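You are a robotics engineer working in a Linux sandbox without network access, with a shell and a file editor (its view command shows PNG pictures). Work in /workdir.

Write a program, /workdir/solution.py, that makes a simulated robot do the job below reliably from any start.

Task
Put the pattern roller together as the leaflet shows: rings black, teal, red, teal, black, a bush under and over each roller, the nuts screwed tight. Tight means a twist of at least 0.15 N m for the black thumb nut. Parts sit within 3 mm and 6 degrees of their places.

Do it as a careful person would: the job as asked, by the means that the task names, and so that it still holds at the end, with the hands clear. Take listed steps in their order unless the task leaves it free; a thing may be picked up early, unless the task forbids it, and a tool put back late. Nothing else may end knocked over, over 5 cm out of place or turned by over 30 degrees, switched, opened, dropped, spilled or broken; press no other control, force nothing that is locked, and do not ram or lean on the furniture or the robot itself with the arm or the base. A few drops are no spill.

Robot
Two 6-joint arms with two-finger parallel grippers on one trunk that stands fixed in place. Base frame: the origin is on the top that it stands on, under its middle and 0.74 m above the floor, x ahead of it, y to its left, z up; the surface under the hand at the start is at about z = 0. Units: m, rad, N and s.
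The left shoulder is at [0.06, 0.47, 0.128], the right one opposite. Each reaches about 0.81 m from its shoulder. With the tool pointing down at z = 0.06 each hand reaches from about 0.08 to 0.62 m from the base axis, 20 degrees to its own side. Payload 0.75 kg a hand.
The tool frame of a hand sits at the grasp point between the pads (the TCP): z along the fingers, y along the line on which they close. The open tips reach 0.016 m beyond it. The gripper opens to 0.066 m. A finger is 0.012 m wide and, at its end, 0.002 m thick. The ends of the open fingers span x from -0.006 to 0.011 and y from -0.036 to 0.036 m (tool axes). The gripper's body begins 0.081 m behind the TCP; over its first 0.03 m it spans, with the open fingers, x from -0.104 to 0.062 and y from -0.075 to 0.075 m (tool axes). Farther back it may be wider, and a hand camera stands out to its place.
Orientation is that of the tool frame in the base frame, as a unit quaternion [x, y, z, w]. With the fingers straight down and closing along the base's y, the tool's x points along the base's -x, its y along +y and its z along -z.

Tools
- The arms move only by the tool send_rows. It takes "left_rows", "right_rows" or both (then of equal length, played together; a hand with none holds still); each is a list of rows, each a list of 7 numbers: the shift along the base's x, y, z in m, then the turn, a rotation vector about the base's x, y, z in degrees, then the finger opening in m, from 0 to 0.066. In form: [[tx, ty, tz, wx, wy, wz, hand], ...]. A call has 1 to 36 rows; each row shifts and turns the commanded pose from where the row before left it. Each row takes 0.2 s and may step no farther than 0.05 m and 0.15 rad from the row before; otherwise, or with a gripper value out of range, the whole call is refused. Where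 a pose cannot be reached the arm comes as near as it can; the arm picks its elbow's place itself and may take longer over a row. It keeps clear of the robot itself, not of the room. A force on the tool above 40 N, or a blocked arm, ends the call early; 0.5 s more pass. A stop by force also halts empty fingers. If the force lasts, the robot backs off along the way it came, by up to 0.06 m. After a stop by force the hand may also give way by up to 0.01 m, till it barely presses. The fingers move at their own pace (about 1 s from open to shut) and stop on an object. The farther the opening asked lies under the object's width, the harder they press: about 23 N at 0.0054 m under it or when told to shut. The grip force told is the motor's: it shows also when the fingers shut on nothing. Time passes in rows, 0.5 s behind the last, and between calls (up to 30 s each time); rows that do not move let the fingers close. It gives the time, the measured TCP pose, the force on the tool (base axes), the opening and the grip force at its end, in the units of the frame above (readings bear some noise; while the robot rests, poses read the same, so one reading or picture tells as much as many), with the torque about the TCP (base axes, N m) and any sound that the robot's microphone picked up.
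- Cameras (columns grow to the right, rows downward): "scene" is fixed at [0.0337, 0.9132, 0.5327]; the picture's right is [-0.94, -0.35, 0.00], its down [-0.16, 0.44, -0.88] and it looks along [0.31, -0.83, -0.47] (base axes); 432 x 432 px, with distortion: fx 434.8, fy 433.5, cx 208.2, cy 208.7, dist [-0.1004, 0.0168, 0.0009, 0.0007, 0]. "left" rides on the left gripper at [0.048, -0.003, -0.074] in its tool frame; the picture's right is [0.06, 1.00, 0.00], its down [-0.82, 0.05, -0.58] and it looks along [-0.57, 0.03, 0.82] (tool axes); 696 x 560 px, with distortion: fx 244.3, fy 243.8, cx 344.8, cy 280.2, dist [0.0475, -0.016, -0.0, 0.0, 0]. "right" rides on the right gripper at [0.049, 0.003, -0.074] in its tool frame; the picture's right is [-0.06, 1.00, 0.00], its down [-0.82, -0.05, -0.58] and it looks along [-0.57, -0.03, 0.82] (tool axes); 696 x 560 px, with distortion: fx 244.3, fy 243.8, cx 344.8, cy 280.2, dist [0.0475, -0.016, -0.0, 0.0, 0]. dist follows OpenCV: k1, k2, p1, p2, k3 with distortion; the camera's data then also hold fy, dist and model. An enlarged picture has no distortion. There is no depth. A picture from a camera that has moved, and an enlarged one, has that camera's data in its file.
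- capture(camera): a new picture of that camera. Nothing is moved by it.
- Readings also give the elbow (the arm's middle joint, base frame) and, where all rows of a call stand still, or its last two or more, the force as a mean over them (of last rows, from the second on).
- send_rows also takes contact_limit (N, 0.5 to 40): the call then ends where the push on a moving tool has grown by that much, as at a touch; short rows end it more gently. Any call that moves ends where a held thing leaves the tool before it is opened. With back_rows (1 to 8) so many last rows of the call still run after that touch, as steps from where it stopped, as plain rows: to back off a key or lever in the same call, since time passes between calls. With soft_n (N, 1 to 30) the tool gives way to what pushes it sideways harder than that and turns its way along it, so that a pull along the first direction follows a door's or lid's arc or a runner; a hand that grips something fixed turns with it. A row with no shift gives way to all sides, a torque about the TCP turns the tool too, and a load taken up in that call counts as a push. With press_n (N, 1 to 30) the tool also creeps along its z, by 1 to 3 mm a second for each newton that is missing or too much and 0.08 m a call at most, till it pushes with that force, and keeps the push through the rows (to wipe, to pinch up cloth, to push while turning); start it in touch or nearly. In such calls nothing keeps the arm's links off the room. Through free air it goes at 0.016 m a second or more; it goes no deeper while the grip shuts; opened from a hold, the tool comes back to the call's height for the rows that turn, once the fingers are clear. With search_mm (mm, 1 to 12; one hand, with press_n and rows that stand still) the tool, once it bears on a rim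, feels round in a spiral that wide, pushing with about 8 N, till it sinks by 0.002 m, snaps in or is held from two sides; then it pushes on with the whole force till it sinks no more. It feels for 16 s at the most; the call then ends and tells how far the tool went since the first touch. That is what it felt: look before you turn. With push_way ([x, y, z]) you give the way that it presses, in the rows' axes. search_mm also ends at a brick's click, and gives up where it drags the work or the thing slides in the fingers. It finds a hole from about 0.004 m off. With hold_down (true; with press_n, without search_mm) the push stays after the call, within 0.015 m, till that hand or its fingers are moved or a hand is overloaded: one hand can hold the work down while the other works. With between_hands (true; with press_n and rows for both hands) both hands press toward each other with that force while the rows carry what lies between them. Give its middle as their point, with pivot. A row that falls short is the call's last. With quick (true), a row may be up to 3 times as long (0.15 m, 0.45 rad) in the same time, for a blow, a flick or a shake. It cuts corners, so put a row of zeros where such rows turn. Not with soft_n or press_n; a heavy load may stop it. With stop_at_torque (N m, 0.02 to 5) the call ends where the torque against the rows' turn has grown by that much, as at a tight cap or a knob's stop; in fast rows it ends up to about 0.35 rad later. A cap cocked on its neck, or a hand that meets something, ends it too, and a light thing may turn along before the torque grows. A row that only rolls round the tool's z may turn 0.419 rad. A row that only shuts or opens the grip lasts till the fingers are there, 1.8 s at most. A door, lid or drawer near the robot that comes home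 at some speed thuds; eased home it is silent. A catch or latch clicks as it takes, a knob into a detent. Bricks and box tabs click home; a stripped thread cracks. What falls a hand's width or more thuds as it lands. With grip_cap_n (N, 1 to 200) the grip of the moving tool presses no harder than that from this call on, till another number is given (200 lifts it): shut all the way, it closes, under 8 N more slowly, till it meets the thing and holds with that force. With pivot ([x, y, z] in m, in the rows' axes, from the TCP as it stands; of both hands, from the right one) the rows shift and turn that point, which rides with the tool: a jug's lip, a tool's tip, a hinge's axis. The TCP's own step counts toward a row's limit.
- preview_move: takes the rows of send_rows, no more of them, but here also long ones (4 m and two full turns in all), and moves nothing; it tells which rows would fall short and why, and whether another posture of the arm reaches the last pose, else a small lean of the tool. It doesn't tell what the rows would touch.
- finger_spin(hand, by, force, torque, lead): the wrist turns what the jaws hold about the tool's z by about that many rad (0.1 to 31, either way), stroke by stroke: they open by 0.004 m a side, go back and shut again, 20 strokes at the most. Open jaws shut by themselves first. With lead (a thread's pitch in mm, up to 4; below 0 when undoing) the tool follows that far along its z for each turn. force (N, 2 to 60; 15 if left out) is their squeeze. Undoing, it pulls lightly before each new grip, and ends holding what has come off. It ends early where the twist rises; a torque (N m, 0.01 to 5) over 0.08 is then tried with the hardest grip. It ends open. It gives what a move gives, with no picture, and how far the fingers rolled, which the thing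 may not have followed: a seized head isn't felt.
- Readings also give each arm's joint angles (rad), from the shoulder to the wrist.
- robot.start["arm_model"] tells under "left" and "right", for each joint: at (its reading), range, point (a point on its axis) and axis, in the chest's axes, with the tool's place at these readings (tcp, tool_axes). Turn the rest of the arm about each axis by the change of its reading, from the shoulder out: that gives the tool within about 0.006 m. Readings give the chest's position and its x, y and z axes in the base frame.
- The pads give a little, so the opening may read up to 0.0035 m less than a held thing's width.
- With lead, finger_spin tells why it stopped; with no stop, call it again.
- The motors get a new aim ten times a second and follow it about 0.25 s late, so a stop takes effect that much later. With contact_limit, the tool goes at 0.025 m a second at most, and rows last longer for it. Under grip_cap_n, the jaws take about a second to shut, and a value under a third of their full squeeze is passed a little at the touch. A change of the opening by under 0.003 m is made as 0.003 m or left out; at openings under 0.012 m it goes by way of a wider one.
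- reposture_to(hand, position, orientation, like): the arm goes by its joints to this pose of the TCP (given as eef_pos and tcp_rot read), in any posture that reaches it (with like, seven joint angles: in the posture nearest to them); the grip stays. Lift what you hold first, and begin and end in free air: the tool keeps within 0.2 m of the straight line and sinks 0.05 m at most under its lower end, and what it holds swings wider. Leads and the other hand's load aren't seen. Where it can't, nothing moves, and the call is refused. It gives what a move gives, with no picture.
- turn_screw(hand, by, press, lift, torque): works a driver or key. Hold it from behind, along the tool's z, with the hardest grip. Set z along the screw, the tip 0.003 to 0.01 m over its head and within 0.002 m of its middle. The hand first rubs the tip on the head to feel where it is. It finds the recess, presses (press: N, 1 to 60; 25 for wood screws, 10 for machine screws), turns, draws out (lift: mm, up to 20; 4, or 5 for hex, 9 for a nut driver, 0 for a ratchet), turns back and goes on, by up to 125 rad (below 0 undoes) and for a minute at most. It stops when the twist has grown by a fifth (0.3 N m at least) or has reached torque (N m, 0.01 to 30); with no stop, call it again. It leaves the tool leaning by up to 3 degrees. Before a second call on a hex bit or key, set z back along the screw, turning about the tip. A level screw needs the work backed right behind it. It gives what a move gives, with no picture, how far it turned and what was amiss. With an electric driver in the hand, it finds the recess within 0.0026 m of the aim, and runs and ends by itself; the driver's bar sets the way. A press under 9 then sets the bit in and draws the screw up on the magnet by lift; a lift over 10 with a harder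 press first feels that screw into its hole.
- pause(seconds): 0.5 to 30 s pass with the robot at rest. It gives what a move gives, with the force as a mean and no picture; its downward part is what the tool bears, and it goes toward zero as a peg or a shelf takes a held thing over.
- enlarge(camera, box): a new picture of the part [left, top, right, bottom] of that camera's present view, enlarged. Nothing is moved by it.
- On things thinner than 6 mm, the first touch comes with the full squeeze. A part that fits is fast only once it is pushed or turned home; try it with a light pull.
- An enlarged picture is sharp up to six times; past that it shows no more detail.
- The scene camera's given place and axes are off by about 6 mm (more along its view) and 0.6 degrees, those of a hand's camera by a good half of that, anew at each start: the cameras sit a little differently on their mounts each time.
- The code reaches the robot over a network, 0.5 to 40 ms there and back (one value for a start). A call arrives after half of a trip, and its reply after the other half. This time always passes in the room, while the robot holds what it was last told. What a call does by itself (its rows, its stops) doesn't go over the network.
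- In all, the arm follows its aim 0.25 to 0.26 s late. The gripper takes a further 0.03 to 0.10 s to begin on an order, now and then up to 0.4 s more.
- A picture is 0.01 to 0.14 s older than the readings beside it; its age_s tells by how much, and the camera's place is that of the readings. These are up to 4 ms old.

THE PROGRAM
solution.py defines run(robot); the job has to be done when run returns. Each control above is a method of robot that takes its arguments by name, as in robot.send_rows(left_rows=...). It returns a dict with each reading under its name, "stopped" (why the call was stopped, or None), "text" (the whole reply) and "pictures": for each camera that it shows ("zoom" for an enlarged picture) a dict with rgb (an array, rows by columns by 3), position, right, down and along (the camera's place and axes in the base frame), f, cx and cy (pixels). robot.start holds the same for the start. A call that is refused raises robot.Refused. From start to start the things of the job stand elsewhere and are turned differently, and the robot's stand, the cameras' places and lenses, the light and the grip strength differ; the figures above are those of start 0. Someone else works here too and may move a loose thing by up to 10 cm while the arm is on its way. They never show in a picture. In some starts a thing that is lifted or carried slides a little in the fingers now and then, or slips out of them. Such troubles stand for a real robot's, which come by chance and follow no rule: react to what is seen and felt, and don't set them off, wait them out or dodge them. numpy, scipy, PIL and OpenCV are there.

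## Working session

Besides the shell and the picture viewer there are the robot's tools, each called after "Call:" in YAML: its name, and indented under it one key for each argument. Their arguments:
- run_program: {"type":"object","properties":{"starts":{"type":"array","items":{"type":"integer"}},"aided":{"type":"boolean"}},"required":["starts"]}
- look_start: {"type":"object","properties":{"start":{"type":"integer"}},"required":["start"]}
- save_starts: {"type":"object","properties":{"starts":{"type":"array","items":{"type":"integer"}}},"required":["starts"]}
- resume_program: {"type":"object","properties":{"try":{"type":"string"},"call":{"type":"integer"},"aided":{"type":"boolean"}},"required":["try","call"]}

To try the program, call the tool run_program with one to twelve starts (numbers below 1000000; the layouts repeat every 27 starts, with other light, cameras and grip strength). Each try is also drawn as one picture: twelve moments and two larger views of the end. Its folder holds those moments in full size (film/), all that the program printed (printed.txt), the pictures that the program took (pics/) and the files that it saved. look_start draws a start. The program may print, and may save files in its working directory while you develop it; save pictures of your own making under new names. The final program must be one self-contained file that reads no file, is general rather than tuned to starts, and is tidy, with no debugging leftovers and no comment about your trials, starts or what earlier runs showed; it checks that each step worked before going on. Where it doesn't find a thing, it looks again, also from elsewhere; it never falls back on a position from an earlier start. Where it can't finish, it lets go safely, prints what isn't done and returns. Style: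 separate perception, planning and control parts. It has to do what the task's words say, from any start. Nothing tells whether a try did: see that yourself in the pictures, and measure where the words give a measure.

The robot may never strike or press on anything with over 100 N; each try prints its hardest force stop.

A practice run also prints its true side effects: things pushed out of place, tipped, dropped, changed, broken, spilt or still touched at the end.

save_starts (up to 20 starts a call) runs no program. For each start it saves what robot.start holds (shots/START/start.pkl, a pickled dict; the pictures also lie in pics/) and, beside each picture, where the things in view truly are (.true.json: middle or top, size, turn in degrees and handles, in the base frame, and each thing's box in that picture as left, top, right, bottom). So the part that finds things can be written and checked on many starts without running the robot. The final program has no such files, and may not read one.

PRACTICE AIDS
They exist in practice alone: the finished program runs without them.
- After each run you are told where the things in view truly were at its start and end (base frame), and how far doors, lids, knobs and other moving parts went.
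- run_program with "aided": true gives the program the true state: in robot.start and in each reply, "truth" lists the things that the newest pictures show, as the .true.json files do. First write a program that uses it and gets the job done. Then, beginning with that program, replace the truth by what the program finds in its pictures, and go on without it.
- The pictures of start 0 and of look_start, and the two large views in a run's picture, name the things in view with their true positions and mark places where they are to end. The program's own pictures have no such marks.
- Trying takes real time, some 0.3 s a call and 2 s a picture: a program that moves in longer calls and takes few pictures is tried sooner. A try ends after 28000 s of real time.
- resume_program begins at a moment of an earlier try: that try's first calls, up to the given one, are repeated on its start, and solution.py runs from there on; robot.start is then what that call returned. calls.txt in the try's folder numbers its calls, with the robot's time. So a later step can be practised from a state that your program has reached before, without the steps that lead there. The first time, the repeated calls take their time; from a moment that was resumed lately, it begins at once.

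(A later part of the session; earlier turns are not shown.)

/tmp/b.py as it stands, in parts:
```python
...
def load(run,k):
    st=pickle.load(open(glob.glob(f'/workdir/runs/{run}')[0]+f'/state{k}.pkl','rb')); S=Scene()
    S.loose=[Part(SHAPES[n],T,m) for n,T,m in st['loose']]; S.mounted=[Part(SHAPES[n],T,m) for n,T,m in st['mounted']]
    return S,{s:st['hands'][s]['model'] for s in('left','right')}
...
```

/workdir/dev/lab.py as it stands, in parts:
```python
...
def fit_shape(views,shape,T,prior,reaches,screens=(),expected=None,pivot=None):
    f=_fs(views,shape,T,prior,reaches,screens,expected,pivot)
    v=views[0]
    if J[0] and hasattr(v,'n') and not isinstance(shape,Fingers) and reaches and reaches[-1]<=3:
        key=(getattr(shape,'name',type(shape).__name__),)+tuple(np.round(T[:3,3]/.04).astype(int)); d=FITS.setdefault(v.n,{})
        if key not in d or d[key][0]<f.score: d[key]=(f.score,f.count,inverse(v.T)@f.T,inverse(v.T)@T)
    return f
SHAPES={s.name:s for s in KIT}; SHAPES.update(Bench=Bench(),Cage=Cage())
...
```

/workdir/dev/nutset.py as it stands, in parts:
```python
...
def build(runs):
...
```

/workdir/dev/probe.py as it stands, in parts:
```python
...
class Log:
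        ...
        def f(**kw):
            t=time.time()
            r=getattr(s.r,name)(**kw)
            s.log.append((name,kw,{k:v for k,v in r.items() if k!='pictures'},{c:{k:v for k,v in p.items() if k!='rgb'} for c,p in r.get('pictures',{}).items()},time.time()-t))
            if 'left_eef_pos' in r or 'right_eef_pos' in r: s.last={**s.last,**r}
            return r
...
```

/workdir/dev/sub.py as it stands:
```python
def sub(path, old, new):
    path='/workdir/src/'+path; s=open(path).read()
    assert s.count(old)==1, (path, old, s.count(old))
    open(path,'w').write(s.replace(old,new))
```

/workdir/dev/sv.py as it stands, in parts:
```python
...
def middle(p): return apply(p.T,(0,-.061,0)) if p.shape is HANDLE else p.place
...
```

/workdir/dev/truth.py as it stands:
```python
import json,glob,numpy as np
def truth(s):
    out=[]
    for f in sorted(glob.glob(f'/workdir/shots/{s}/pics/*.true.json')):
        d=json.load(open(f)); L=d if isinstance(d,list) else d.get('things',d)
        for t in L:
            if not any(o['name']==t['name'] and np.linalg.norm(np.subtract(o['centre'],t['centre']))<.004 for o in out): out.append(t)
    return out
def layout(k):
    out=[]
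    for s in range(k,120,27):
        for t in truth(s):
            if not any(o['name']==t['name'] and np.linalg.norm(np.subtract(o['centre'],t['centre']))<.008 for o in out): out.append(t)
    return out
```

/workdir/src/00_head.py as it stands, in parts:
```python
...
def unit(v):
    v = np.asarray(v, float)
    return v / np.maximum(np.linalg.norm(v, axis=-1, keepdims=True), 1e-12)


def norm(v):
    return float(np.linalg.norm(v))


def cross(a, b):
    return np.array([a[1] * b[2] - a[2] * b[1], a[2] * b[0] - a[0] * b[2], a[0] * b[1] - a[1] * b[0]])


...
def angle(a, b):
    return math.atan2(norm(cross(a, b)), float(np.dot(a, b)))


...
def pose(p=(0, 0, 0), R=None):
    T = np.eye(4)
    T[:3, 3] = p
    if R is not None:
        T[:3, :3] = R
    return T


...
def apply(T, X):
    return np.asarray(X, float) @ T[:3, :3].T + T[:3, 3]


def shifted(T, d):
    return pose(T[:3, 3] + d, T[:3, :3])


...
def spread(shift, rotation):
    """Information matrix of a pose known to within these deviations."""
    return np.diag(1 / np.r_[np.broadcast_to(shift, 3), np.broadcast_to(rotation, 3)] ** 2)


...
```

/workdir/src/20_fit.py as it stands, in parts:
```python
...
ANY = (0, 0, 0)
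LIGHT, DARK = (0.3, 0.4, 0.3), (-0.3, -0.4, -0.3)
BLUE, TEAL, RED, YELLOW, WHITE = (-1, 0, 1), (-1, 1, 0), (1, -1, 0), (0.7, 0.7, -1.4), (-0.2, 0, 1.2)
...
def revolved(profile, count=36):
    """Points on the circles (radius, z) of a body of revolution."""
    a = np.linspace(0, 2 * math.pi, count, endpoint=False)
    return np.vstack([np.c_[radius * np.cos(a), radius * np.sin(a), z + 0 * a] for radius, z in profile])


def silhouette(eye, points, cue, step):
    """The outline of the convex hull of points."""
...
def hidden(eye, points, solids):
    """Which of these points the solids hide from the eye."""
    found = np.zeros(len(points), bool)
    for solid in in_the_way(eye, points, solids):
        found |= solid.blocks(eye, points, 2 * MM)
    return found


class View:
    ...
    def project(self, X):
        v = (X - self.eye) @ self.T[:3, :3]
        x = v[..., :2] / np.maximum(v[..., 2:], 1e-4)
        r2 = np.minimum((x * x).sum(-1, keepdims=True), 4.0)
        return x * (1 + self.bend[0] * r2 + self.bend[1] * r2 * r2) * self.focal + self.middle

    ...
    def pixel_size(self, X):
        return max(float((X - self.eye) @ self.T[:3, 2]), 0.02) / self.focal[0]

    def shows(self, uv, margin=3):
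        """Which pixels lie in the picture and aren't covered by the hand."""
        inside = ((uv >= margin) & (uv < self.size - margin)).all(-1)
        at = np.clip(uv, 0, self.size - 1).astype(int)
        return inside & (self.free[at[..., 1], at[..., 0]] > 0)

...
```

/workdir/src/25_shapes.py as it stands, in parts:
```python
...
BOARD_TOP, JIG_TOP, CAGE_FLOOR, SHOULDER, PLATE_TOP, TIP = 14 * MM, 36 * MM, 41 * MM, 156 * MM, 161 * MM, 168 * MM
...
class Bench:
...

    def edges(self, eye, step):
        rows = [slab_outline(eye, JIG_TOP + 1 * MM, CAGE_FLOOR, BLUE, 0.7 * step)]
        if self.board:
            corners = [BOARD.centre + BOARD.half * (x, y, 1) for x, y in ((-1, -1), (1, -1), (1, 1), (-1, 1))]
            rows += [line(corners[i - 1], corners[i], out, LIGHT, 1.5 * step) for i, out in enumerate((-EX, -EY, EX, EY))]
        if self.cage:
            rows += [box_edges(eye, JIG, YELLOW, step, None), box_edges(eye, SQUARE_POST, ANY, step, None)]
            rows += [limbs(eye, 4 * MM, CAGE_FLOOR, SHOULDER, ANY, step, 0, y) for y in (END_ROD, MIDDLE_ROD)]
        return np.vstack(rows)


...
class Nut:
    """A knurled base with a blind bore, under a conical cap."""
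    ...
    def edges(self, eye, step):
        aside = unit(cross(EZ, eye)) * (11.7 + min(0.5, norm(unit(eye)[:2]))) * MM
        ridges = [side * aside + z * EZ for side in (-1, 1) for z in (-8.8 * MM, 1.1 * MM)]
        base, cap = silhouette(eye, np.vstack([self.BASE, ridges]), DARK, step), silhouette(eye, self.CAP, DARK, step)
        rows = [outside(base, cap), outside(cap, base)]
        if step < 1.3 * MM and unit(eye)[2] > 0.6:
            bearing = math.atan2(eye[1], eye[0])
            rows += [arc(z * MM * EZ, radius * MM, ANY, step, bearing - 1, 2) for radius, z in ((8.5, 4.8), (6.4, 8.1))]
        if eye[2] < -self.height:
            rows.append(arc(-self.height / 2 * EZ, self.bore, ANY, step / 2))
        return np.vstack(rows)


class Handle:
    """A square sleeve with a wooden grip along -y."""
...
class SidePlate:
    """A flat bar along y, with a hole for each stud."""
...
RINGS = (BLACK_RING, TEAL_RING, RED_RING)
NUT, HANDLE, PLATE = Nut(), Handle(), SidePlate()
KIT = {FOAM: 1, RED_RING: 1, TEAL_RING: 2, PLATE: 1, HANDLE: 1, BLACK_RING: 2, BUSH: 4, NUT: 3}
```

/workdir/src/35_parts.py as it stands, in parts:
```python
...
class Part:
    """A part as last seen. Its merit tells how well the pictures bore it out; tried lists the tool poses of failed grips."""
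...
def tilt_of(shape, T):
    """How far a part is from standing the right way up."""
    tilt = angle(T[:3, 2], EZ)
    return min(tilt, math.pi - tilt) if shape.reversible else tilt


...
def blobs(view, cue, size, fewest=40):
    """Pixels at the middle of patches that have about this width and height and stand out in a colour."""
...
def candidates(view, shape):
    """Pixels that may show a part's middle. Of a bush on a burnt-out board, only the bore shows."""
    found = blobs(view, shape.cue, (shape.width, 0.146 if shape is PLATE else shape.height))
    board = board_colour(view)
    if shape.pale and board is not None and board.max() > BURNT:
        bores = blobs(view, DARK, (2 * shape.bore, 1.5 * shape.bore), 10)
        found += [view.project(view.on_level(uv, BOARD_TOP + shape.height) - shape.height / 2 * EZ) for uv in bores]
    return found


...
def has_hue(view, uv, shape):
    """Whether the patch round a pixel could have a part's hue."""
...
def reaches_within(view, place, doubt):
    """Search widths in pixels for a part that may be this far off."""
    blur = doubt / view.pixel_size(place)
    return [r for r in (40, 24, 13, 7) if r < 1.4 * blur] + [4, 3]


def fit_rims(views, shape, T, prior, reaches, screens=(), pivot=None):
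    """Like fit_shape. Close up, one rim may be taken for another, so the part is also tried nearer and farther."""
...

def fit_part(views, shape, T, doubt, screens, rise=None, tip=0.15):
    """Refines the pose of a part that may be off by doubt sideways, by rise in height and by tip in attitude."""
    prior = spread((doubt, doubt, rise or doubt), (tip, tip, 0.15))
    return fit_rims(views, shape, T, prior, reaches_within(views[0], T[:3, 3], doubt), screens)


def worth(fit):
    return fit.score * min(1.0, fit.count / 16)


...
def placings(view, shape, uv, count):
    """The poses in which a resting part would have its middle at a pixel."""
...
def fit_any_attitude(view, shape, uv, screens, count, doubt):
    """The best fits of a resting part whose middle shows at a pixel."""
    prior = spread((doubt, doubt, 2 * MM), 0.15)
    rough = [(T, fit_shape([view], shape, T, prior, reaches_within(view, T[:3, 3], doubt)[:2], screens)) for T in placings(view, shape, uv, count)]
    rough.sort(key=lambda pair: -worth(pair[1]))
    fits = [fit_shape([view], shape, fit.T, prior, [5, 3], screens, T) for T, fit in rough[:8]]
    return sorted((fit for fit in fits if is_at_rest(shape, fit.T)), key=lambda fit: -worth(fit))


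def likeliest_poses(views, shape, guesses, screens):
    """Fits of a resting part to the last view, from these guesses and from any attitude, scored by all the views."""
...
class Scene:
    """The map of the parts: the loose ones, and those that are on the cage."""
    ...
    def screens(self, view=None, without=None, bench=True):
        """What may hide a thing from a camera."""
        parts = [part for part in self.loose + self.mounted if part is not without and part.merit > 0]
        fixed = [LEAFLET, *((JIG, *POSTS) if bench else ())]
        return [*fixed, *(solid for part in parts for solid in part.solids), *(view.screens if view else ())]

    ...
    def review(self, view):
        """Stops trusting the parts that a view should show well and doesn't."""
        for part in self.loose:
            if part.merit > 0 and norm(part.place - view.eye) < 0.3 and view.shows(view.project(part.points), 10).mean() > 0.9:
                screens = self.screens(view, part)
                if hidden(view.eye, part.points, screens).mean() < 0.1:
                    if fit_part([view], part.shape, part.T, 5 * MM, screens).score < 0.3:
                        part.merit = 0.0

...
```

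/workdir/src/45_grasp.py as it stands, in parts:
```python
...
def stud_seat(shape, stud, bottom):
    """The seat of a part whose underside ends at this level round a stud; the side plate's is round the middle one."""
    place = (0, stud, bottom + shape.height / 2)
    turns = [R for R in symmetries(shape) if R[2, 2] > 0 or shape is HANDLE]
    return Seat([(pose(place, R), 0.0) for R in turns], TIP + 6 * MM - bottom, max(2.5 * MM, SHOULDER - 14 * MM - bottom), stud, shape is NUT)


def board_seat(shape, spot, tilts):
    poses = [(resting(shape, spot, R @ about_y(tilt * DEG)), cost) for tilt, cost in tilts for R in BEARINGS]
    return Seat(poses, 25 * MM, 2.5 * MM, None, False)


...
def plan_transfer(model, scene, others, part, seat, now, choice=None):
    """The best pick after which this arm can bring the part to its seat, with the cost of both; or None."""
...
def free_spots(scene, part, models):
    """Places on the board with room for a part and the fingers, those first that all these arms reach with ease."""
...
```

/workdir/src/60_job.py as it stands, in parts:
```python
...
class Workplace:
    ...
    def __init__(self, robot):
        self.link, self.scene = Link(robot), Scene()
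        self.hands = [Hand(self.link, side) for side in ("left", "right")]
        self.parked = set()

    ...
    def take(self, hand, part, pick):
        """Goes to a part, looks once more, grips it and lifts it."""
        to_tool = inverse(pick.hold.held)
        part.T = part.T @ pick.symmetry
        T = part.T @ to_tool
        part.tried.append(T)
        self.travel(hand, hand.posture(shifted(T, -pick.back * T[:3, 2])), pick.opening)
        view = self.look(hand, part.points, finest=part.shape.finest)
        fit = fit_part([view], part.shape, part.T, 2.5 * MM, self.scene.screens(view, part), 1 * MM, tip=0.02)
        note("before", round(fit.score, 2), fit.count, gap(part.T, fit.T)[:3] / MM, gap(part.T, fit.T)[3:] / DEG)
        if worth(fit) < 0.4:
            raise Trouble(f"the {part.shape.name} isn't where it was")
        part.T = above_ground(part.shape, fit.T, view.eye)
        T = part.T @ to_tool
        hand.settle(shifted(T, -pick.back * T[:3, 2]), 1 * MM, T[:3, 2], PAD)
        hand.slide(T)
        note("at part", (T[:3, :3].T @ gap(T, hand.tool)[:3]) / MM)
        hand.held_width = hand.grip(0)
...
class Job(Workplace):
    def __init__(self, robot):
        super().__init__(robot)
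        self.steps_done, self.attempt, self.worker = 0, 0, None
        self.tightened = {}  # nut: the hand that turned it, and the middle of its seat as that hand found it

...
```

```bash
cd /workdir && python - <<'E'
import sys; sys.path.insert(0,'dev')
from sub import sub
sub('25_shapes.py','''    def edges(self, eye, step):
        aside = unit(cross(EZ, eye))''','''    def __init__(self, outline=DARK):
        self.outline = outline

    def edges(self, eye, step):
        aside = unit(cross(EZ, eye))''')
sub('25_shapes.py','''silhouette(eye, np.vstack([self.BASE, ridges]), DARK, step), silhouette(eye, self.CAP, DARK, step)''','''silhouette(eye, np.vstack([self.BASE, ridges]), self.outline, step), silhouette(eye, self.CAP, self.outline, step)''')
sub('25_shapes.py','''NUT, HANDLE, PLATE = Nut(), Handle(), SidePlate()''','''NUT, NUT_ON_TABLE, HANDLE, PLATE = Nut(), Nut(outline=ANY), Handle(), SidePlate()''')
sub('35_parts.py','''def fit_part(views, shape, T, doubt, screens, rise=None, tip=0.15):
    """Refines the pose of a part that may be off by doubt sideways, by rise in height and by tip in attitude."""
    prior = spread((doubt, doubt, rise or doubt), (tip, tip, 0.15))
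    return fit_rims(views, shape, T, prior, reaches_within(views[0], T[:3, 3], doubt), screens)
''','''def as_seen(shape, T):
    """How a part looks in this pose: where the light falls on it, a nut is no darker than the table."""
    return NUT_ON_TABLE if shape is NUT and T[2, 3] < BOARD_TOP + 6 * MM else shape


def fit_part(views, shape, T, doubt, screens, rise=None, tip=0.15):
    """Refines the pose of a part that may be off by doubt sideways, by rise in height and by tip in attitude."""
    prior = spread((doubt, doubt, rise or doubt), (tip, tip, 0.15))
    return fit_rims(views, as_seen(shape, T), T, prior, reaches_within(views[0], T[:3, 3], doubt), screens)


def fit_nearby(view, shape, T, screens):
    """The pose of a resting part that is expected at T. Other edges may draw the fit, so a poor one is begun from all round as well."""
    fits = [fit_part([view], shape, T, 2.5 * MM, screens, 1 * MM, tip=0.02)]
    if fits[0].score < 0.7:
        fits += [fit_part([view], shape, shifted(T, way), 2 * MM, screens, 1 * MM, tip=0.02) for way in revolved([(3 * MM, 0)], 6)]
    return max(fits, key=lambda fit: worth(fit) - 20 * norm(fit.T[:3, 3] - T[:3, 3]))
''')
sub('35_parts.py','''    rough = [(T, fit_shape([view], shape, T, prior, reaches_within(view, T[:3, 3], doubt)[:2], screens)) for T in placings(view, shape, uv, count)]
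    rough.sort(key=lambda pair: -worth(pair[1]))
    fits = [fit_shape([view], shape, fit.T, prior, [5, 3], screens, T) for T, fit in rough[:8]]''','''    rough = [(T, fit_shape([view], as_seen(shape, T), T, prior, reaches_within(view, T[:3, 3], doubt)[:2], screens))
             for T in placings(view, shape, uv, count)]
    rough.sort(key=lambda pair: -worth(pair[1]))
    fits = [fit_shape([view], as_seen(shape, T), fit.T, prior, [5, 3], screens, T) for T, fit in rough[:8]]''')
sub('60_job.py','''        fit = fit_part([view], part.shape, part.T, 2.5 * MM, self.scene.screens(view, part), 1 * MM, tip=0.02)
''','''        fit = fit_nearby(view, part.shape, part.T, self.scene.screens(view, part))
''')
E
cat > dev/nuteval2.py <<'E'
import sys; sys.path.insert(0,'/workdir/dev')
import lab
from nutset import *
POSES=pickle.load(open('/workdir/data/nutposes.pkl','rb')); rng=np.random.default_rng(0)
for run in sorted(POSES):
    d=build([run])[0]
    for T in POSES[run]:
        if T[2,3]>.019: continue
        for n,v in d['views'].items():
            if v.pixel_size(T[:3,3])<.6*MM and v.shows(v.project(apply(T,NUT.corners)),4).all() and not hidden(v.eye,T[None,:3,3],d['screens'])[0]:
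                line=''
                for cue in (DARK,ANY):
                    NUT_ON_TABLE.outline=cue
                    g=pose(T[:3,3]+(.002,-.002,0)); fits=likeliest_poses([v],NUT,[g],d['screens'])
                    ok=[f.score for f in fits if angle(f.T[:3,2],T[:3,2])<.35]; bad=[f.score for f in fits if angle(f.T[:3,2],T[:3,2])>=.35]
                    nb=[fit_nearby(v,NUT,shifted(T,w),d['screens']) for w in revolved([(3.5*MM,0)],5)]; P=np.array([f.T[:3,3] for f in nb])
                    line+=' | right %.2f wrong %.2f nearby min %.2f spread %.1f off %s'%(max(ok,default=0),max(bad,default=0),min(f.score for f in nb),np.ptp(P,axis=0).max()*1e3,(np.median(P,0)-T[:3,3])*1e3)
                print(run[-8:],n,'%.2f'%(v.pixel_size(T[:3,3])*1e3),line,flush=True)
E
time python dev/nuteval2.py
```

```text
start102 20 0.56  | right 0.60 wrong 0.55 nearby min 0.35 spread 4.1 off [-1.1 -0.4 -0.1] | right 0.72 wrong 0.60 nearby min 0.46 spread 2.9 off [ 1.  -0.2  0.2]
start102 21 0.33  | right 0.51 wrong 0.44 nearby min 0.37 spread 2.1 off [ 0.3 -0.6  1.8] | right 0.68 wrong 0.52 nearby min 0.58 spread 0.5 off [ 0.5 -0.5  0.7]
start102 22 0.56  | right 0.73 wrong 0.67 nearby min 0.71 spread 0.5 off [ 0.4 -0.   1.2] | right 0.73 wrong 0.67 nearby min 0.70 spread 0.5 off [ 0.4 -0.   1.2]
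start102 23 0.32  | right 0.66 wrong 0.60 nearby min 0.64 spread 0.2 off [-0.2 -0.6  2.2] | right 0.66 wrong 0.53 nearby min 0.64 spread 0.2 off [-0.2 -0.6  2.2]
start102 24 0.33  | right 0.54 wrong 0.40 nearby min 0.50 spread 0.3 off [1.3 0.1 1.5] | right 0.75 wrong 0.53 nearby min 0.66 spread 0.4 off [1.9 0.1 3.3]
start102 25 0.57  | right 0.63 wrong 0.59 nearby min 0.61 spread 0.8 off [0.8 1.1 0.6] | right 0.88 wrong 0.66 nearby min 0.83 spread 0.4 off [0.8 0.5 1.4]
start102 26 0.33  | right 0.60 wrong 0.51 nearby min 0.57 spread 0.3 off [ 0.7 -0.9  1.4] | right 0.79 wrong 0.56 nearby min 0.77 spread 0.3 off [ 0.9 -1.6  2.4]
start102 27 0.57  | right 0.46 wrong 0.53 nearby min 0.38 spread 3.7 off [ 1.4 -0.2  0.4] | right 0.79 wrong 0.62 nearby min 0.61 spread 1.6 off [ 1.2 -0.2  1. ]
start102 28 0.33  | right 0.53 wrong 0.43 nearby min 0.30 spread 4.6 off [ 1.  -0.3 -0.2] | right 0.70 wrong 0.52 nearby min 0.42 spread 2.7 off [ 0.9 -0.4  0.1]
start102 29 0.59  | right 0.58 wrong 0.53 nearby min 0.39 spread 4.7 off [ 1.7 -0.3  0.3] | right 0.79 wrong 0.62 nearby min 0.46 spread 5.0 off [ 1.4 -0.2  0.5]
start102 30 0.33  | right 0.55 wrong 0.43 nearby min 0.28 spread 5.5 off [ 1.3 -0.5 -0.1] | right 0.69 wrong 0.52 nearby min 0.60 spread 1.9 off [ 1.1  0.1 -0.3]
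start102 31 0.56  | right 0.85 wrong 0.77 nearby min 0.83 spread 0.4 off [-0.4 -1.1  0.6] | right 0.85 wrong 0.78 nearby min 0.76 spread 0.7 off [-0.4 -1.2  0.6]
start102 32 0.33  | right 0.76 wrong 0.57 nearby min 0.74 spread 0.3 off [-0.5 -1.7  1.5] | right 0.76 wrong 0.64 nearby min 0.74 spread 0.5 off [-0.5 -1.7  1.5]
start102 33 0.57  | right 0.63 wrong 0.58 nearby min 0.61 spread 0.7 off [ 0.8 -0.3  0.8] | right 0.90 wrong 0.65 nearby min 0.87 spread 0.3 off [ 0.8 -0.6  1.3]
start102 34 0.33  | right 0.57 wrong 0.48 nearby min 0.54 spread 0.7 off [ 1.  -1.3  1.6] | right 0.76 wrong 0.56 nearby min 0.75 spread 0.4 off [ 1.1 -1.7  2.3]
start102 35 0.33  | right 0.52 wrong 0.41 nearby min 0.50 spread 0.3 off [ 1.6 -0.5  1.5] | right 0.75 wrong 0.51 nearby min 0.69 spread 0.5 off [ 1.6 -0.5  2.4]
start103 20 0.54  | right 0.73 wrong 0.53 nearby min 0.62 spread 0.2 off [ 0.3 -2.   0.5] | right 0.74 wrong 0.55 nearby min 0.44 spread 1.0 off [ 0.3 -2.   0.5]
start103 21 0.32  | right 0.68 wrong 0.42 nearby min 0.67 spread 0.3 off [ 0.1 -1.   0.8] | right 0.69 wrong 0.44 nearby min 0.68 spread 0.2 off [ 0.1 -1.1  0.9]
start103 22 0.55  | right 0.67 wrong 0.55 nearby min 0.66 spread 0.3 off [ 0.1 -0.4 -0.6] | right 0.68 wrong 0.56 nearby min 0.67 spread 0.3 off [ 0.1 -0.4 -0.6]
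start103 23 0.32  | right 0.75 wrong 0.45 nearby min 0.75 spread 0.2 off [-0.1 -0.8 -0.3] | right 0.76 wrong 0.47 nearby min 0.77 spread 0.2 off [ 0.  -0.8 -0.2]
start103 24 0.32  | right 0.73 wrong 0.48 nearby min 0.72 spread 0.1 off [ 0.9 -0.5  0.9] | right 0.73 wrong 0.48 nearby min 0.73 spread 0.1 off [ 0.9 -0.5  0.8]
start133 21 0.52  | right 0.83 wrong 0.63 nearby min 0.82 spread 0.3 off [ 1.3 -0.8  0. ] | right 0.84 wrong 0.64 nearby min 0.81 spread 0.4 off [ 1.3 -0.8  0. ]
start133 22 0.32  | right 0.80 wrong 0.52 nearby min 0.80 spread 0.1 off [ 0.8 -1.2  0.7] | right 0.80 wrong 0.53 nearby min 0.80 spread 0.0 off [ 0.8 -1.2  0.7]
start133 23 0.53  | right 0.65 wrong 0.54 nearby min 0.63 spread 0.5 off [ 1.6 -2.7  0.1] | right 0.66 wrong 0.55 nearby min 0.25 spread 5.8 off [ 1.6 -2.7  0.1]
start133 24 0.32  | right 0.64 wrong 0.46 nearby min 0.63 spread 0.5 off [ 1.4 -2.7  0.4] | right 0.63 wrong 0.42 nearby min 0.65 spread 0.1 off [ 1.4 -2.7  0.4]
start133 25 0.53  | right 0.67 wrong 0.58 nearby min 0.66 spread 0.5 off [ 1.7 -2.6  0.2] | right 0.68 wrong 0.52 nearby min 0.56 spread 1.9 off [ 1.7 -2.6  0.2]
start133 26 0.33  | right 0.65 wrong 0.41 nearby min 0.64 spread 0.6 off [ 1.3 -2.4  0.1] | right 0.60 wrong 0.42 nearby min 0.66 spread 0.5 off [ 1.3 -2.4  0.1]
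start133 27 0.53  | right 0.83 wrong 0.63 nearby min 0.83 spread 0.1 off [ 1.1 -1.2  0.1] | right 0.84 wrong 0.63 nearby min 0.74 spread 0.1 off [ 1.1 -1.2  0.1]
start133 28 0.32  | right 0.79 wrong 0.52 nearby min 0.79 spread 0.0 off [ 0.8 -1.4  0.6] | right 0.79 wrong 0.52 nearby min 0.76 spread 0.1 off [ 0.8 -1.4  0.6]
start133 29 0.53  | right 0.84 wrong 0.64 nearby min 0.81 spread 0.2 off [ 0.7 -1.1  0.2] | right 0.84 wrong 0.64 nearby min 0.84 spread 0.1 off [ 0.7 -1.2  0.2]
start133 30 0.32  | right 0.79 wrong 0.54 nearby min 0.78 spread 0.1 off [ 0.7 -1.1  0.9] | right 0.79 wrong 0.54 nearby min 0.75 spread 0.2 off [ 0.7 -1.1  0.8]
start133 31 0.53  | right 0.62 wrong 0.52 nearby min 0.59 spread 0.6 off [ 1.4 -2.7  0.2] | right 0.62 wrong 0.48 nearby min 0.31 spread 4.4 off [ 1.4 -2.7  0.3]
start133 32 0.32  | right 0.62 wrong 0.42 nearby min 0.60 spread 0.7 off [ 1.1 -2.9  0.3] | right 0.61 wrong 0.47 nearby min 0.57 spread 1.8 off [ 0.9 -2.7 -0.1]
start183 21 0.54  | right 0.00 wrong 0.55 nearby min 0.40 spread 3.0 off [ 1.  -0.5  0.6] | right 0.73 wrong 0.57 nearby min 0.61 spread 1.4 off [ 1.  -0.5  0.6]
start183 22 0.33  | right 0.60 wrong 0.47 nearby min 0.54 spread 0.0 off [ 0.3 -0.7  2.1] | right 0.71 wrong 0.53 nearby min 0.61 spread 0.4 off [ 0.5 -0.5  1.2]
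start183 23 0.53  | right 0.73 wrong 0.67 nearby min 0.71 spread 0.5 off [ 0.2 -0.5  1. ] | right 0.74 wrong 0.66 nearby min 0.71 spread 0.6 off [ 0.2 -0.5  1. ]
start183 24 0.32  | right 0.67 wrong 0.52 nearby min 0.66 spread 0.3 off [-0.2 -0.8  1.6] | right 0.67 wrong 0.50 nearby min 0.66 spread 0.3 off [-0.2 -0.8  1.6]
start183 25 0.33  | right 0.52 wrong 0.48 nearby min 0.49 spread 0.3 off [1.3 0.1 1.4] | right 0.73 wrong 0.52 nearby min 0.62 spread 1.3 off [1.6 0.1 2.6]
start183 26 0.54  | right 0.63 wrong 0.56 nearby min 0.59 spread 0.4 off [1.1 1.  0.6] | right 0.89 wrong 0.60 nearby min 0.83 spread 0.3 off [1.2 0.3 1.6]
start183 27 0.33  | right 0.53 wrong 0.47 nearby min 0.50 spread 0.2 off [ 1.  -0.7  1.5] | right 0.73 wrong 0.55 nearby min 0.70 spread 0.1 off [ 1.3 -1.5  2.5]
start183 28 0.55  | right 0.73 wrong 0.67 nearby min 0.71 spread 0.7 off [-0.1 -0.7  0.8] | right 0.74 wrong 0.67 nearby min 0.71 spread 1.0 off [-0.2 -0.7  0.8]
start183 29 0.33  | right 0.66 wrong 0.54 nearby min 0.65 spread 0.3 off [-0.5 -1.   1.6] | right 0.66 wrong 0.53 nearby min 0.65 spread 0.2 off [-0.6 -1.1  1.7]
start183 30 0.55  | right 0.72 wrong 0.65 nearby min 0.71 spread 0.6 off [-0.1 -0.8  0.8] | right 0.73 wrong 0.67 nearby min 0.70 spread 0.6 off [-0.1 -0.8  0.9]
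start183 31 0.33  | right 0.65 wrong 0.51 nearby min 0.64 spread 0.4 off [-0.5 -1.   1.5] | right 0.66 wrong 0.51 nearby min 0.64 spread 0.3 off [-0.5 -1.1  1.6]
start183 32 0.56  | right 0.64 wrong 0.54 nearby min 0.39 spread 4.5 off [ 1.5 -0.1  0.5] | right 0.78 wrong 0.60 nearby min 0.47 spread 2.6 off [ 1.3 -0.1  0.8]
start183 33 0.33  | right 0.56 wrong 0.44 nearby min 0.32 spread 2.7 off [ 0.8 -0.2  1.6] | right 0.72 wrong 0.54 nearby min 0.53 spread 1.2 off [0.8 0.2 0.6]
start183 34 0.55  | right 0.62 wrong 0.57 nearby min 0.61 spread 0.5 off [0.6 0.  0.4] | right 0.89 wrong 0.63 nearby min 0.85 spread 0.4 off [ 0.7 -0.5  1.3]
start183 35 0.33  | right 0.53 wrong 0.49 nearby min 0.50 spread 0.4 off [ 0.7 -1.1  1.5] | right 0.73 wrong 0.58 nearby min 0.70 spread 0.2 off [ 0.9 -1.7  2.4]
start185 20 0.50  | right 0.00 wrong 0.37 nearby min 0.20 spread 6.1 off [ 0.8 -1.1 -0. ] | right 0.00 wrong 0.47 nearby min 0.33 spread 0.5 off [ 0.5 -0.4  0.4]
start196 20 0.58  | right 0.85 wrong 0.66 nearby min 0.73 spread 0.1 off [ 0.4 -0.4  0.8] | right 0.85 wrong 0.67 nearby min 0.84 spread 0.1 off [ 0.4 -0.3  0.7]
start196 21 0.33  | right 0.79 wrong 0.53 nearby min 0.77 spread 0.3 off [ 0.4 -0.3  1.6] | right 0.80 wrong 0.56 nearby min 0.77 spread 0.4 off [ 0.4 -0.2  1.6]
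start196 22 0.56  | right 0.63 wrong 0.49 nearby min 0.57 spread 0.7 off [ 0.8 -0.1  0.4] | right 0.64 wrong 0.50 nearby min 0.59 spread 0.7 off [ 0.7 -0.1  0.4]
start196 23 0.32  | right 0.74 wrong 0.38 nearby min 0.74 spread 0.3 off [-0.4  0.2  0.8] | right 0.77 wrong 0.39 nearby min 0.76 spread 0.3 off [-0.6  0.3  1. ]
start196 24 0.32  | right 0.85 wrong 0.62 nearby min 0.85 spread 0.1 off [ 0.  -0.6  1.4] | right 0.86 wrong 0.64 nearby min 0.85 spread 0.1 off [ 0.  -0.6  1.4]
_start84 21 0.55  | right 0.74 wrong 0.47 nearby min 0.28 spread 3.2 off [ 0.9 -1.6 -0.2] | right 0.76 wrong 0.48 nearby min 0.35 spread 3.1 off [ 0.9 -1.6 -0.2]
_start84 22 0.33  | right 0.75 wrong 0.37 nearby min 0.75 spread 0.0 off [ 1.  -0.8 -0.4] | right 0.76 wrong 0.44 nearby min 0.75 spread 0.0 off [ 1.  -0.8 -0.4]
_start84 23 0.55  | right 0.79 wrong 0.69 nearby min 0.75 spread 0.5 off [ 0.1 -1.1 -0.6] | right 0.79 wrong 0.69 nearby min 0.78 spread 0.4 off [ 0.1 -1.1 -0.6]
_start84 24 0.33  | right 0.78 wrong 0.52 nearby min 0.78 spread 0.2 off [ 0.6 -1.3 -0.4] | right 0.78 wrong 0.53 nearby min 0.78 spread 0.2 off [ 0.6 -1.3 -0.4]
_start84 25 0.33  | right 0.79 wrong 0.57 nearby min 0.79 spread 0.2 off [ 1.9 -2.2 -0.1] | right 0.80 wrong 0.57 nearby min 0.80 spread 0.2 off [ 1.8 -2.1 -0.2]
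_start85 20 0.56  | right 0.43 wrong 0.42 nearby min 0.33 spread 4.2 off [-0.1  0.6 -0.2] | right 0.45 wrong 0.45 nearby min 0.43 spread 2.5 off [-0.1  0.2 -0. ]
_start85 21 0.32  | right 0.40 wrong 0.34 nearby min 0.29 spread 2.6 off [0.3 0.  1. ] | right 0.44 wrong 0.39 nearby min 0.31 spread 2.9 off [1.1 0.  0.3]
_start85 22 0.56  | right 0.93 wrong 0.83 nearby min 0.92 spread 0.4 off [ 0.8 -0.8  0.2] | right 0.94 wrong 0.84 nearby min 0.71 spread 0.7 off [ 0.8 -0.8  0.2]
_start85 23 0.32  | right 0.77 wrong 0.63 nearby min 0.76 spread 0.1 off [1.  0.5 1.3] | right 0.77 wrong 0.61 nearby min 0.77 spread 0.2 off [1.  0.5 1.3]
_start85 24 0.33  | right 0.61 wrong 0.51 nearby min 0.60 spread 0.4 off [0.6 0.4 0.9] | right 0.60 wrong 0.52 nearby min 0.61 spread 0.9 off [0.5 0.3 0.5]
_start87 20 0.57  | right 0.58 wrong 0.46 nearby min 0.50 spread 0.1 off [ 0.1 -1.1  0.5] | right 0.62 wrong 0.51 nearby min 0.61 spread 0.2 off [ 0.1 -1.   0. ]
_start87 21 0.33  | right 0.46 wrong 0.39 nearby min 0.42 spread 0.1 off [-0.2 -1.4  1.1] | right 0.53 wrong 0.43 nearby min 0.50 spread 0.1 off [-0.3 -1.4  1.6]
_start87 22 0.56  | right 0.65 wrong 0.54 nearby min 0.60 spread 0.3 off [ 1.4 -0.8  0.7] | right 0.66 wrong 0.55 nearby min 0.57 spread 0.9 off [ 1.4 -0.8  0.7]
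_start87 23 0.32  | right 0.62 wrong 0.45 nearby min 0.60 spread 0.1 off [ 1.2 -0.9  1.2] | right 0.64 wrong 0.49 nearby min 0.61 spread 0.1 off [ 1.2 -0.9  1. ]
_start87 24 0.56  | right 0.60 wrong 0.54 nearby min 0.59 spread 0.6 off [ 0.5 -0.5  0. ] | right 0.73 wrong 0.58 nearby min 0.73 spread 0.5 off [ 0.5 -0.5 -0. ]
_start87 25 0.32  | right 0.58 wrong 0.43 nearby min 0.58 spread 0.3 off [-0.  -0.2  0.6] | right 0.68 wrong 0.53 nearby min 0.68 spread 0.1 off [-0.1 -0.1  0.8]
_start87 26 0.33  | right 0.49 wrong 0.44 nearby min 0.49 spread 0.1 off [ 1.3 -1.4  1.3] | right 0.50 wrong 0.47 nearby min 0.52 spread 0.2 off [ 1.3 -1.3  1.3]
_start94 20 0.54  | right 0.77 wrong 0.63 nearby min 0.76 spread 0.2 off [ 1.  -0.7  0. ] | right 0.77 wrong 0.64 nearby min 0.77 spread 0.2 off [ 1.  -0.7  0. ]
_start94 21 0.32  | right 0.71 wrong 0.54 nearby min 0.72 spread 0.1 off [ 0.5 -0.3  0.4] | right 0.72 wrong 0.55 nearby min 0.73 spread 0.1 off [ 0.5 -0.3  0.4]
_start94 22 0.55  | right 0.73 wrong 0.58 nearby min 0.72 spread 0.3 off [-0.1  0.  -0.9] | right 0.78 wrong 0.67 nearby min 0.74 spread 0.5 off [-0.1 -0.  -0.9]
_start94 23 0.32  | right 0.70 wrong 0.49 nearby min 0.70 spread 0.2 off [-0.3  0.3 -0.2] | right 0.75 wrong 0.57 nearby min 0.74 spread 0.3 off [-0.5  0.4 -0. ]
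_start94 24 0.32  | right 0.58 wrong 0.51 nearby min 0.58 spread 0.4 off [-0.1 -0.1  0.4] | right 0.62 wrong 0.53 nearby min 0.61 spread 0.2 off [-0.2 -0.1  0.6]
_start98 19 0.55  | right 0.64 wrong 0.49 nearby min 0.52 spread 1.0 off [ 0.5 -1.6  0. ] | right 0.66 wrong 0.50 nearby min 0.54 spread 1.0 off [ 0.5 -1.6  0.1]
_start98 20 0.32  | right 0.73 wrong 0.39 nearby min 0.71 spread 0.1 off [ 0.6 -0.2 -0.2] | right 0.74 wrong 0.44 nearby min 0.74 spread 0.1 off [ 0.6 -0.2 -0.1]
_start98 21 0.56  | right 0.87 wrong 0.76 nearby min 0.74 spread 0.6 off [ 0.4 -0.1  0.3] | right 0.88 wrong 0.77 nearby min 0.88 spread 0.5 off [ 0.3 -0.1  0.3]
_start98 22 0.32  | right 0.86 wrong 0.55 nearby min 0.86 spread 0.2 off [ 1.2 -0.3  1.2] | right 0.87 wrong 0.55 nearby min 0.86 spread 0.2 off [ 1.2 -0.3  1.2]
_start98 23 0.33  | right 0.80 wrong 0.59 nearby min 0.79 spread 0.4 off [ 1.8 -0.6  1. ] | right 0.80 wrong 0.57 nearby min 0.79 spread 0.5 off [ 1.9 -0.6  1.1]
real	1m39.351s
user	1m37.603s
sys	0m0.362s
```

```bash
cd /workdir && python - <<'E'
import sys; sys.path.insert(0,'dev')
from sub import sub
sub('35_parts.py','''        """Stops trusting the parts that a view should show well and doesn't."""
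        for part in self.loose:
            if part.merit > 0 and norm''','''        """Stops trusting the parts that a view should show well and doesn't. A nut on the table is too faint to be judged so."""
        for part in [part for part in self.loose if as_seen(part.shape, part.T) is not NUT_ON_TABLE]:
            if part.merit > 0 and norm''')
E
cat > dev/t133.py <<'E'
import sys; sys.path.insert(0,'/workdir/dev')
from lab import *
POSES=pickle.load(open('/workdir/data/nutposes.pkl','rb')); rng=np.random.default_rng(0)
full=pickle.load(open('/workdir/runs/035_start196/state14.pkl','rb'))
for run in sorted(POSES):
    st=pickle.load(open(run+'/state0.pkl','rb')); m=st['hands']['right']['model']; now=st['hands']['right']['wish']
    for T in POSES[run]:
        if T[2,3]>.019: continue
        out=''
        for k in range(3):
            S=Scene(); S.mounted=[Part(SHAPES[n],X,mm) for n,X,mm in full['mounted']]; part=Part(NUT,shifted(T,rng.normal(size=3)*(1.2*MM,1.2*MM,.5*MM))); S.loose=[part]
            p=plan_transfer(m,S,[],part,stud_seat(NUT,POST,PLATE_TOP),now,[SPINNING_HOLD]); tag='direct'
            if not p:
                for tilts,spot in itertools.product((UPRIGHT,LYING),free_spots(S,part,[m])[:3]):
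                    p=plan_transfer(m,S,[],part,board_seat(NUT,spot,tilts),now); tag='up' if tilts is UPRIGHT else 'lie'
                    if p: break
            out+=' %s %s'%(tag,p and '%.2f'%p.cost)
        print(run[-8:],T[:3,3]*1e3,'%.0f'%(tilt_of(NUT,T)/DEG),out,flush=True)
E
time python dev/t133.py
```

```text
start102 [ 198. -278.   11.] 0  direct 0.38 direct 0.38 direct 0.38
start103 [-179. -156.   11.] 145  lie 1.02 lie 1.02 lie 1.02
start104 [   7. -489.   13.] 84  lie 3.08 lie 3.17 lie 3.08
start133 [-181. -316.   11.] 145  lie 0.95 lie 0.95 lie 0.95
start183 [ 198. -278.   11.] 0  direct 0.54 direct 0.54 direct 0.54
start185 [   7. -489.   13.] 89  lie 3.05 lie 3.05 lie 3.05
start196 [ 226. -318.   11.] 145  lie 1.02 lie 1.02 lie 1.02
_start84 [-201. -187.   13.] 91  up 0.59 up 0.59 up 0.59
_start85 [ 227. -418.   11.] 130  lie 0.93 lie 0.93 lie 0.93
_start85 [  64. -466.   11.] 0  direct 0.04 direct 0.04 direct 0.04
_start87 [-161. -246.   11.] 0  direct 0.20 direct 0.20 direct 0.20
_start87 [ 241. -416.   13.] 89  up 0.47 up 0.47 up 0.47
_start94 [ -12. -477.   11.] 145  lie 1.32 lie 1.33 lie 1.33
_start98 [-199.  -51.   13.] 90  up 0.66 up 0.66 up 0.66
real	0m41.271s
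user	0m41.018s
sys	0m0.090s
```

```bash
cd /workdir && cat > dev/nuteval3.py <<'E'
import sys; sys.path.insert(0,'/workdir/dev')
from nutset import *
POSES=pickle.load(open('/workdir/data/nutposes.pkl','rb'))
CUES=[DARK,(-1.3,-.4,.7),(-2.3,-.4,1.7),(-3.3,-.4,2.7)]
for run in sorted(POSES):
    d=build([run])[0]; hits=[]; extra=np.zeros(len(CUES)); t=np.zeros(len(CUES))
    for n,v in d['views'].items():
        if v.focal[0]>300: continue
        vis=[T for T in POSES[run] if T[2,3]<.019 and v.shows(v.project(apply(T,NUT.corners)),4).all() and norm(T[:3,3]-v.eye)<.42 and not hidden(v.eye,T[None,:3,3],d['screens'])[0]]
        if not vis: continue
        C=[]
        for i,c in enumerate(CUES):
            t0=time.time(); C.append([uv for uv in blobs(v,c,(NUT.width,NUT.height)) if has_hue(v,uv,NUT)]); t[i]+=time.time()-t0; extra[i]+=len(C[-1])
        for T in vis: hits.append([any(norm(v.project(T[:3,3])-uv)*v.pixel_size(T[:3,3])<.008 for uv in c) for c in C])
    H=np.array(hits); print(run[-8:],len(H),H.sum(0),'union',[(H[:,0]|H[:,i]).sum() for i in (1,2,3)],'cands',extra,'t',t,flush=True)
E
time python dev/nuteval3.py
```

```text
start102 10 [4 4 4 4] union [np.int64(4), np.int64(4), np.int64(4)] cands [38. 34. 29. 31.] t [0.8 0.8 1.  1.3]
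start103 7 [7 7 7 7] union [np.int64(7), np.int64(7), np.int64(7)] cands [45. 49. 52. 55.] t [0.5 0.6 0.9 1.2]
start104 10 [ 0 10 10 10] union [np.int64(10), np.int64(10), np.int64(10)] cands [67. 70. 71. 83.] t [0.7 0.9 1.1 1.5]
start133 12 [ 9 12 12 12] union [np.int64(12), np.int64(12), np.int64(12)] cands [41. 45. 36. 40.] t [0.9 1.2 1.6 2.1]
start183 10 [6 6 6 7] union [np.int64(6), np.int64(6), np.int64(7)] cands [38. 37. 41. 45.] t [0.8 0.8 1.  1.3]
start185 8 [3 8 8 8] union [np.int64(8), np.int64(8), np.int64(8)] cands [36. 37. 34. 35.] t [0.6 0.7 1.  1.4]
start196 6 [4 4 4 5] union [np.int64(4), np.int64(4), np.int64(5)] cands [23. 27. 29. 27.] t [0.4 0.5 0.7 0.8]
_start84 5 [5 5 5 5] union [np.int64(5), np.int64(5), np.int64(5)] cands [18. 20. 21. 24.] t [0.4 0.4 0.5 0.6]
_start85 10 [8 8 9 9] union [np.int64(8), np.int64(9), np.int64(9)] cands [45. 39. 45. 49.] t [0.6 0.7 0.9 1.2]
_start87 9 [5 7 8 8] union [np.int64(7), np.int64(8), np.int64(8)] cands [54. 49. 61. 57.] t [0.7 0.8 1.  1.4]
_start94 5 [3 5 5 5] union [np.int64(5), np.int64(5), np.int64(5)] cands [26. 25. 26. 26.] t [0.4 0.5 0.6 0.8]
_start98 5 [5 5 5 5] union [np.int64(5), np.int64(5), np.int64(5)] cands [31. 28. 37. 38.] t [0.5 0.5 0.7 0.9]
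real	0m47.467s
user	0m46.612s
sys	0m0.508s
```

```bash
cd /workdir && python - <<'E'
import sys; sys.path.insert(0,'dev')
from sub import sub
sub('20_fit.py','''LIGHT, DARK = (0.3, 0.4, 0.3), (-0.3, -0.4, -0.3)''','''LIGHT, DARK, SLATE = (0.3, 0.4, 0.3), (-0.3, -0.4, -0.3), (-2.3, -0.4, 1.7)''')
sub('35_parts.py','''    """Pixels that may show a part's middle. Of a bush on a burnt-out board, only the bore shows."""
    found = blobs(view, shape.cue, (shape.width, 0.146 if shape is PLATE else shape.height))
''','''    """Pixels that may show a part's middle. A nut on the table stands out by its tint; of a bush on a burnt-out board, only the bore shows."""
    found = blobs(view, shape.cue, (shape.width, 0.146 if shape is PLATE else shape.height))
    if shape is NUT:
        found += [uv for uv in blobs(view, SLATE, (NUT.width, NUT.height)) if all(norm(uv - other) > 3 for other in found)]
''')
E
grep -v "settled\|at part\| left \[\| grip " runs/035_start181/out.txt | awk '/step 11/{f=1} /step 14/{f=0} f' | cut -c1-190 | head -90
```

```text
 584 p96 step 11 call 354 cpu 75
 595 p98 examine side plate [(0.92, 1)] [124.8   0.1  28.8]
 595 p98 plan left 0.050 [-0.3  0.  -1. ] 0.053 0.022
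 602 p99 before 0.86 296 [ 0.3 -0.4  0.1] [ 0.   0.4 -0. ]
 609 p100 held 0.87 276 [-0.5  0.1 -0. ] [ 0.3 -0.3  0. ]
 614 p102 held 0.81 275 [0.  0.  0.2] [-0.  -0.3 -0. ]
 614 p102 cage 0.63 83 [-0.6 -0.5  1.4] [-0.1 -0.  -0.1]
 617 p102 above [ 0.3  0.1 13.6]
 624 p102 down [0.6 0.1 6.5] [4.2, -5.8, 12.9]
 628 p102 down [ 1.9 -0.6  6.8] [7.5, -10.4, 7.9]
 632 p102 down [1.  0.4 6.6] [3.3, -3.5, 2.9]
 637 p102 down [ 0.7 -0.3  6.4] [6.0, -7.3, 5.6]
 641 p102 down [ 1.3 -0.8  6.3] [5.1, -4.3, 11.3]
 646 p102 down [0.7 0.2 6.1] [-4.9, 8.2, 2.9]
 650 p102 down [1.4 0.  6.2] [0.2, 0.4, 7.9]
side plate, middle rod: the side plate didn't go on
 654 p104 held 0.67 265 [2.1 0.1 8.9] [-1.6 -0.3  0.3]
 654 p104 cage 0.63 78 [-0.7 -0.6  1. ] [-0.1  0.  -0.1]
 658 p104 above [-1.6  1.6 15.4]
 661 p104 down [ 0.5 -0.  -0.2] [1.0, -2.6, 3.8]
 662 p104 seat [ 0.8 -0.6  0.2] [-1.4, 0.4, 4.4] 0.000
 665 p105 seated 0.79 244 [-0.9 -1.2  0.9] [ 0.2 -0.3 -0.1]
 665 p105 == thumb nut middle rod
 665 p105 step 12 call 399 cpu 77
 673 p107 examine thumb nut [(0.71, 0), (0.7, 0), (0.47, 136), (0.47, 135), (0.47, 136)] [-132.4 -313.7   26.3]
 678 p109 examine thumb nut [(0.75, 0), (0.75, 0), (0.75, 0), (0.53, 43), (0.46, 98)] [-133.3 -314.7   23.6]
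 678 p109 restage right (0, 0.0) True [-120.  -40.   24.] 0.070 [-0.2  0.  -1. ]
 682 p110 before 0.70 109 [0.4 0.2 0.5] [-0.2  0.   1.8]
 691 p111 held 0.76 65 [-1.3 -0.   1.5] [ 0.4 -0.1 -0. ]
 696 p113 held 0.79 83 [-0.1  0.   0. ] [-0.1 -0.1 -0. ]
 715 p115 examine thumb nut [(0.68, 0), (0.67, 0), (0.6, 72), (0.52, 75), (0.51, 130)] [-120.8  -39.    28.2]
 719 p117 examine thumb nut [(0.76, 0), (0.75, 0), (0.75, 0), (0.57, 60), (0.49, 80)] [-121.5  -40.3   26.4]
 719 p117 plan left 0.020 [ 0.  0. -1.] 0.037 0.022
 724 p118 before 0.64 110 [ 0.8 -0.9  1. ] [-0.3  0.2 -2.3]
 729 p119 held 0.69 81 [0.2 0.1 1. ] [ 0.3 -0.1 -0.1]
 734 p121 held 0.51 102 [ 0. -0.  0.] [-0.5  0.1  0.1]
 734 p121 cage 0.76 58 [-0.6  1.1  0. ] [0.1 0.  0.1]
 736 p121 above [-0.7 -0.3 13.7]
 740 p121 on stud [-0.9  0.6  9.5] -2.61
 745 p121 started [-3.4  1.7 12.2]
 745 p122 held 0.50 121 [-0.1  0.1 -0.1] [ 0.   0.7 -0.2]
 745 p122 offset 0.55 2.66 [(0.55, array([-0.6,  2.6,  3.6])), (0.5, array([-0.6,  1.7,  3.6]))]
 756 p122 at nut 0 -0.42 [ 0.8  0.5 -0.4]
 758 p122 turned 0 0.13 [] -2.80 0.000 [ 0.3  1.1 10.1]
thumb nut, middle rod: the fingers missed the thumb nut
 761 p124 nut again 0.17 111 [-1.1  0.3  2.9]
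thumb nut, middle rod: the thumb nut isn't on its stud
 773 p126 examine thumb nut [(0.71, 1), (0.7, 1), (0.49, 137), (0.49, 137), (0.49, 136)] [ 169.4 -356.    27.5]
 777 p128 examine thumb nut [(0.75, 0), (0.75, 0), (0.75, 0), (0.52, 84), (0.51, 83)] [ 168.5 -356.2   26.3]
 777 p128 restage right (0, 0.0) True [-120.  -40.   24.] 0.060 [-0.2  0.  -1. ]
 782 p129 before 0.73 110 [-0.   0.5  0.8] [0.  0.6 2.2]
 789 p130 held 0.83 64 [-1.1 -0.1  1.5] [ 0.3 -0.1 -0.1]
 794 p132 held 0.79 80 [-0.1  0.1  0.1] [ 0.1 -0.6 -0.1]
 814 p134 examine thumb nut [(0.69, 0), (0.67, 0), (0.58, 73), (0.56, 71), (0.51, 130)] [-119.4  -39.5   28.2]
 818 p136 examine thumb nut [(0.76, 0), (0.76, 0), (0.76, 0), (0.56, 62), (0.49, 78)] [-120.1  -40.6   26.3]
 818 p136 plan left 0.020 [ 0.  0. -1.] 0.037 0.022
 823 p137 before 0.63 111 [ 0.6 -0.6  1.1] [-0.2  0.   2.2]
 828 p138 held 0.68 80 [0.5 0.  0.8] [-0.2  0.  -0. ]
 834 p140 held 0.52 101 [-0.2  0.1  0.4] [-0.7  1.   0. ]
 834 p140 cage 0.70 40 [-0.7  0.8  0.4] [0.  0.  0.1]
 836 p140 above [-1.1 -1.2 10.8]
 847 p140 on stud [ 1.7  0.3 12.1] -2.62
 852 p140 started [4.5 3.  9.1]
 852 p141 held 0.26 116 [-0.1 -0.1  0.4] [0.6 1.6 0.1]
thumb nut, middle rod: the thumb nut can't be made out in the fingers
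 861 p143 held 0.37 101 [ 0.9 -0.1 -0.2] [ -0.4 -16.   -0.1]
 861 p143 cage 0.76 55 [-0.2  0.7  0.4] [0. 0. 0.]
 863 p143 above [ 0.9 -0.4 12.7]
 871 p143 on stud [ 1.1 -0.3  9.7] -2.53
 876 p143 started [ 3.  -0.4  9. ]
 876 p144 held 0.55 119 [ 0.9  0.2 -2.3] [ -0.6 -18.1  -0.3]
 876 p144 offset 0.77 3.47 [(0.77, array([2.2, 2.7, 4.5])), (0.58, array([1.4, 2. , 3.1]))]
thumb nut, middle rod: the thumb nut has missed its stud
 886 p146 held 0.72 63 [-0.8 -0.1  0.9] [0.9 3.9 0.7]
 899 p148 examine thumb nut [(0.89, 145), (0.89, 145), (0.89, 145), (0.88, 145), (0.56, 141)] [ 73.6 -24.1  26.9]
 905 p150 examine thumb nut [(0.88, 146), (0.88, 146), (0.88, 146), (0.87, 146), (0.87, 146)] [ 74.1 -24.   26. ]
 905 p150 restage left (90, 0.0) False [160.  280.   25.7] 1.24 [-0.8  0.   0.6]
 916 p151 before 0.80 125 [-0.4  0.7  0.4] [-0.3 -0.3  2.8]
 921 p152 held 0.86 95 [-0.3  0.5  2. ] [-1.7 -5.7 -2.1]
 928 p154 held 0.77 98 [ 0.2  0.  -0.5] [-0.2 -0.5 -0.4]
 937 p156 examine thumb nut [(0.88, 86), (0.88, 86), (0.63, 88), (0.61, 83), (0.58, 8)] [157.2 281.1  28.4]
 941 p158 examine thumb nut [(0.88, 85), (0.88, 86), (0.87, 85), (0.68, 100), (0.46, 142)] [157.2 282.   27.8]
 941 p158 restage left (0, 0.0) True [-120.  -40.   24.] 0.37 [-0.6  0.  -0.8]
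 948 p159 before 0.90 82 [0.4 0.9 0.5] [ 0.5 -0.   0.3]
 954 p160 held 0.94 55 [-0.   0.1  0.5] [ 0.   1.9 -0.1]
 963 p162 held 0.95 56 [-0.2  0.   0.2] [-0.3 -0.9 -0.1]
 973 p164 examine thumb nut [(0.83, 0), (0.83, 0), (0.65, 84), (0.62, 78), (0.59, 142)] [-119.3  -40.3   26.5]
 977 p166 examine thumb nut [(0.73, 1), (0.73, 1), (0.72, 1), (0.57, 71), (0.55, 70)] [-118.7  -41.9   28.2]
 977 p166 plan left 0.010 [ 0.  0. -1.] 0.037 0.022
 980 p167 before 0.64 110 [ 0.2 -0.3 -0.6] [-0.2 -0.   0. ]
```

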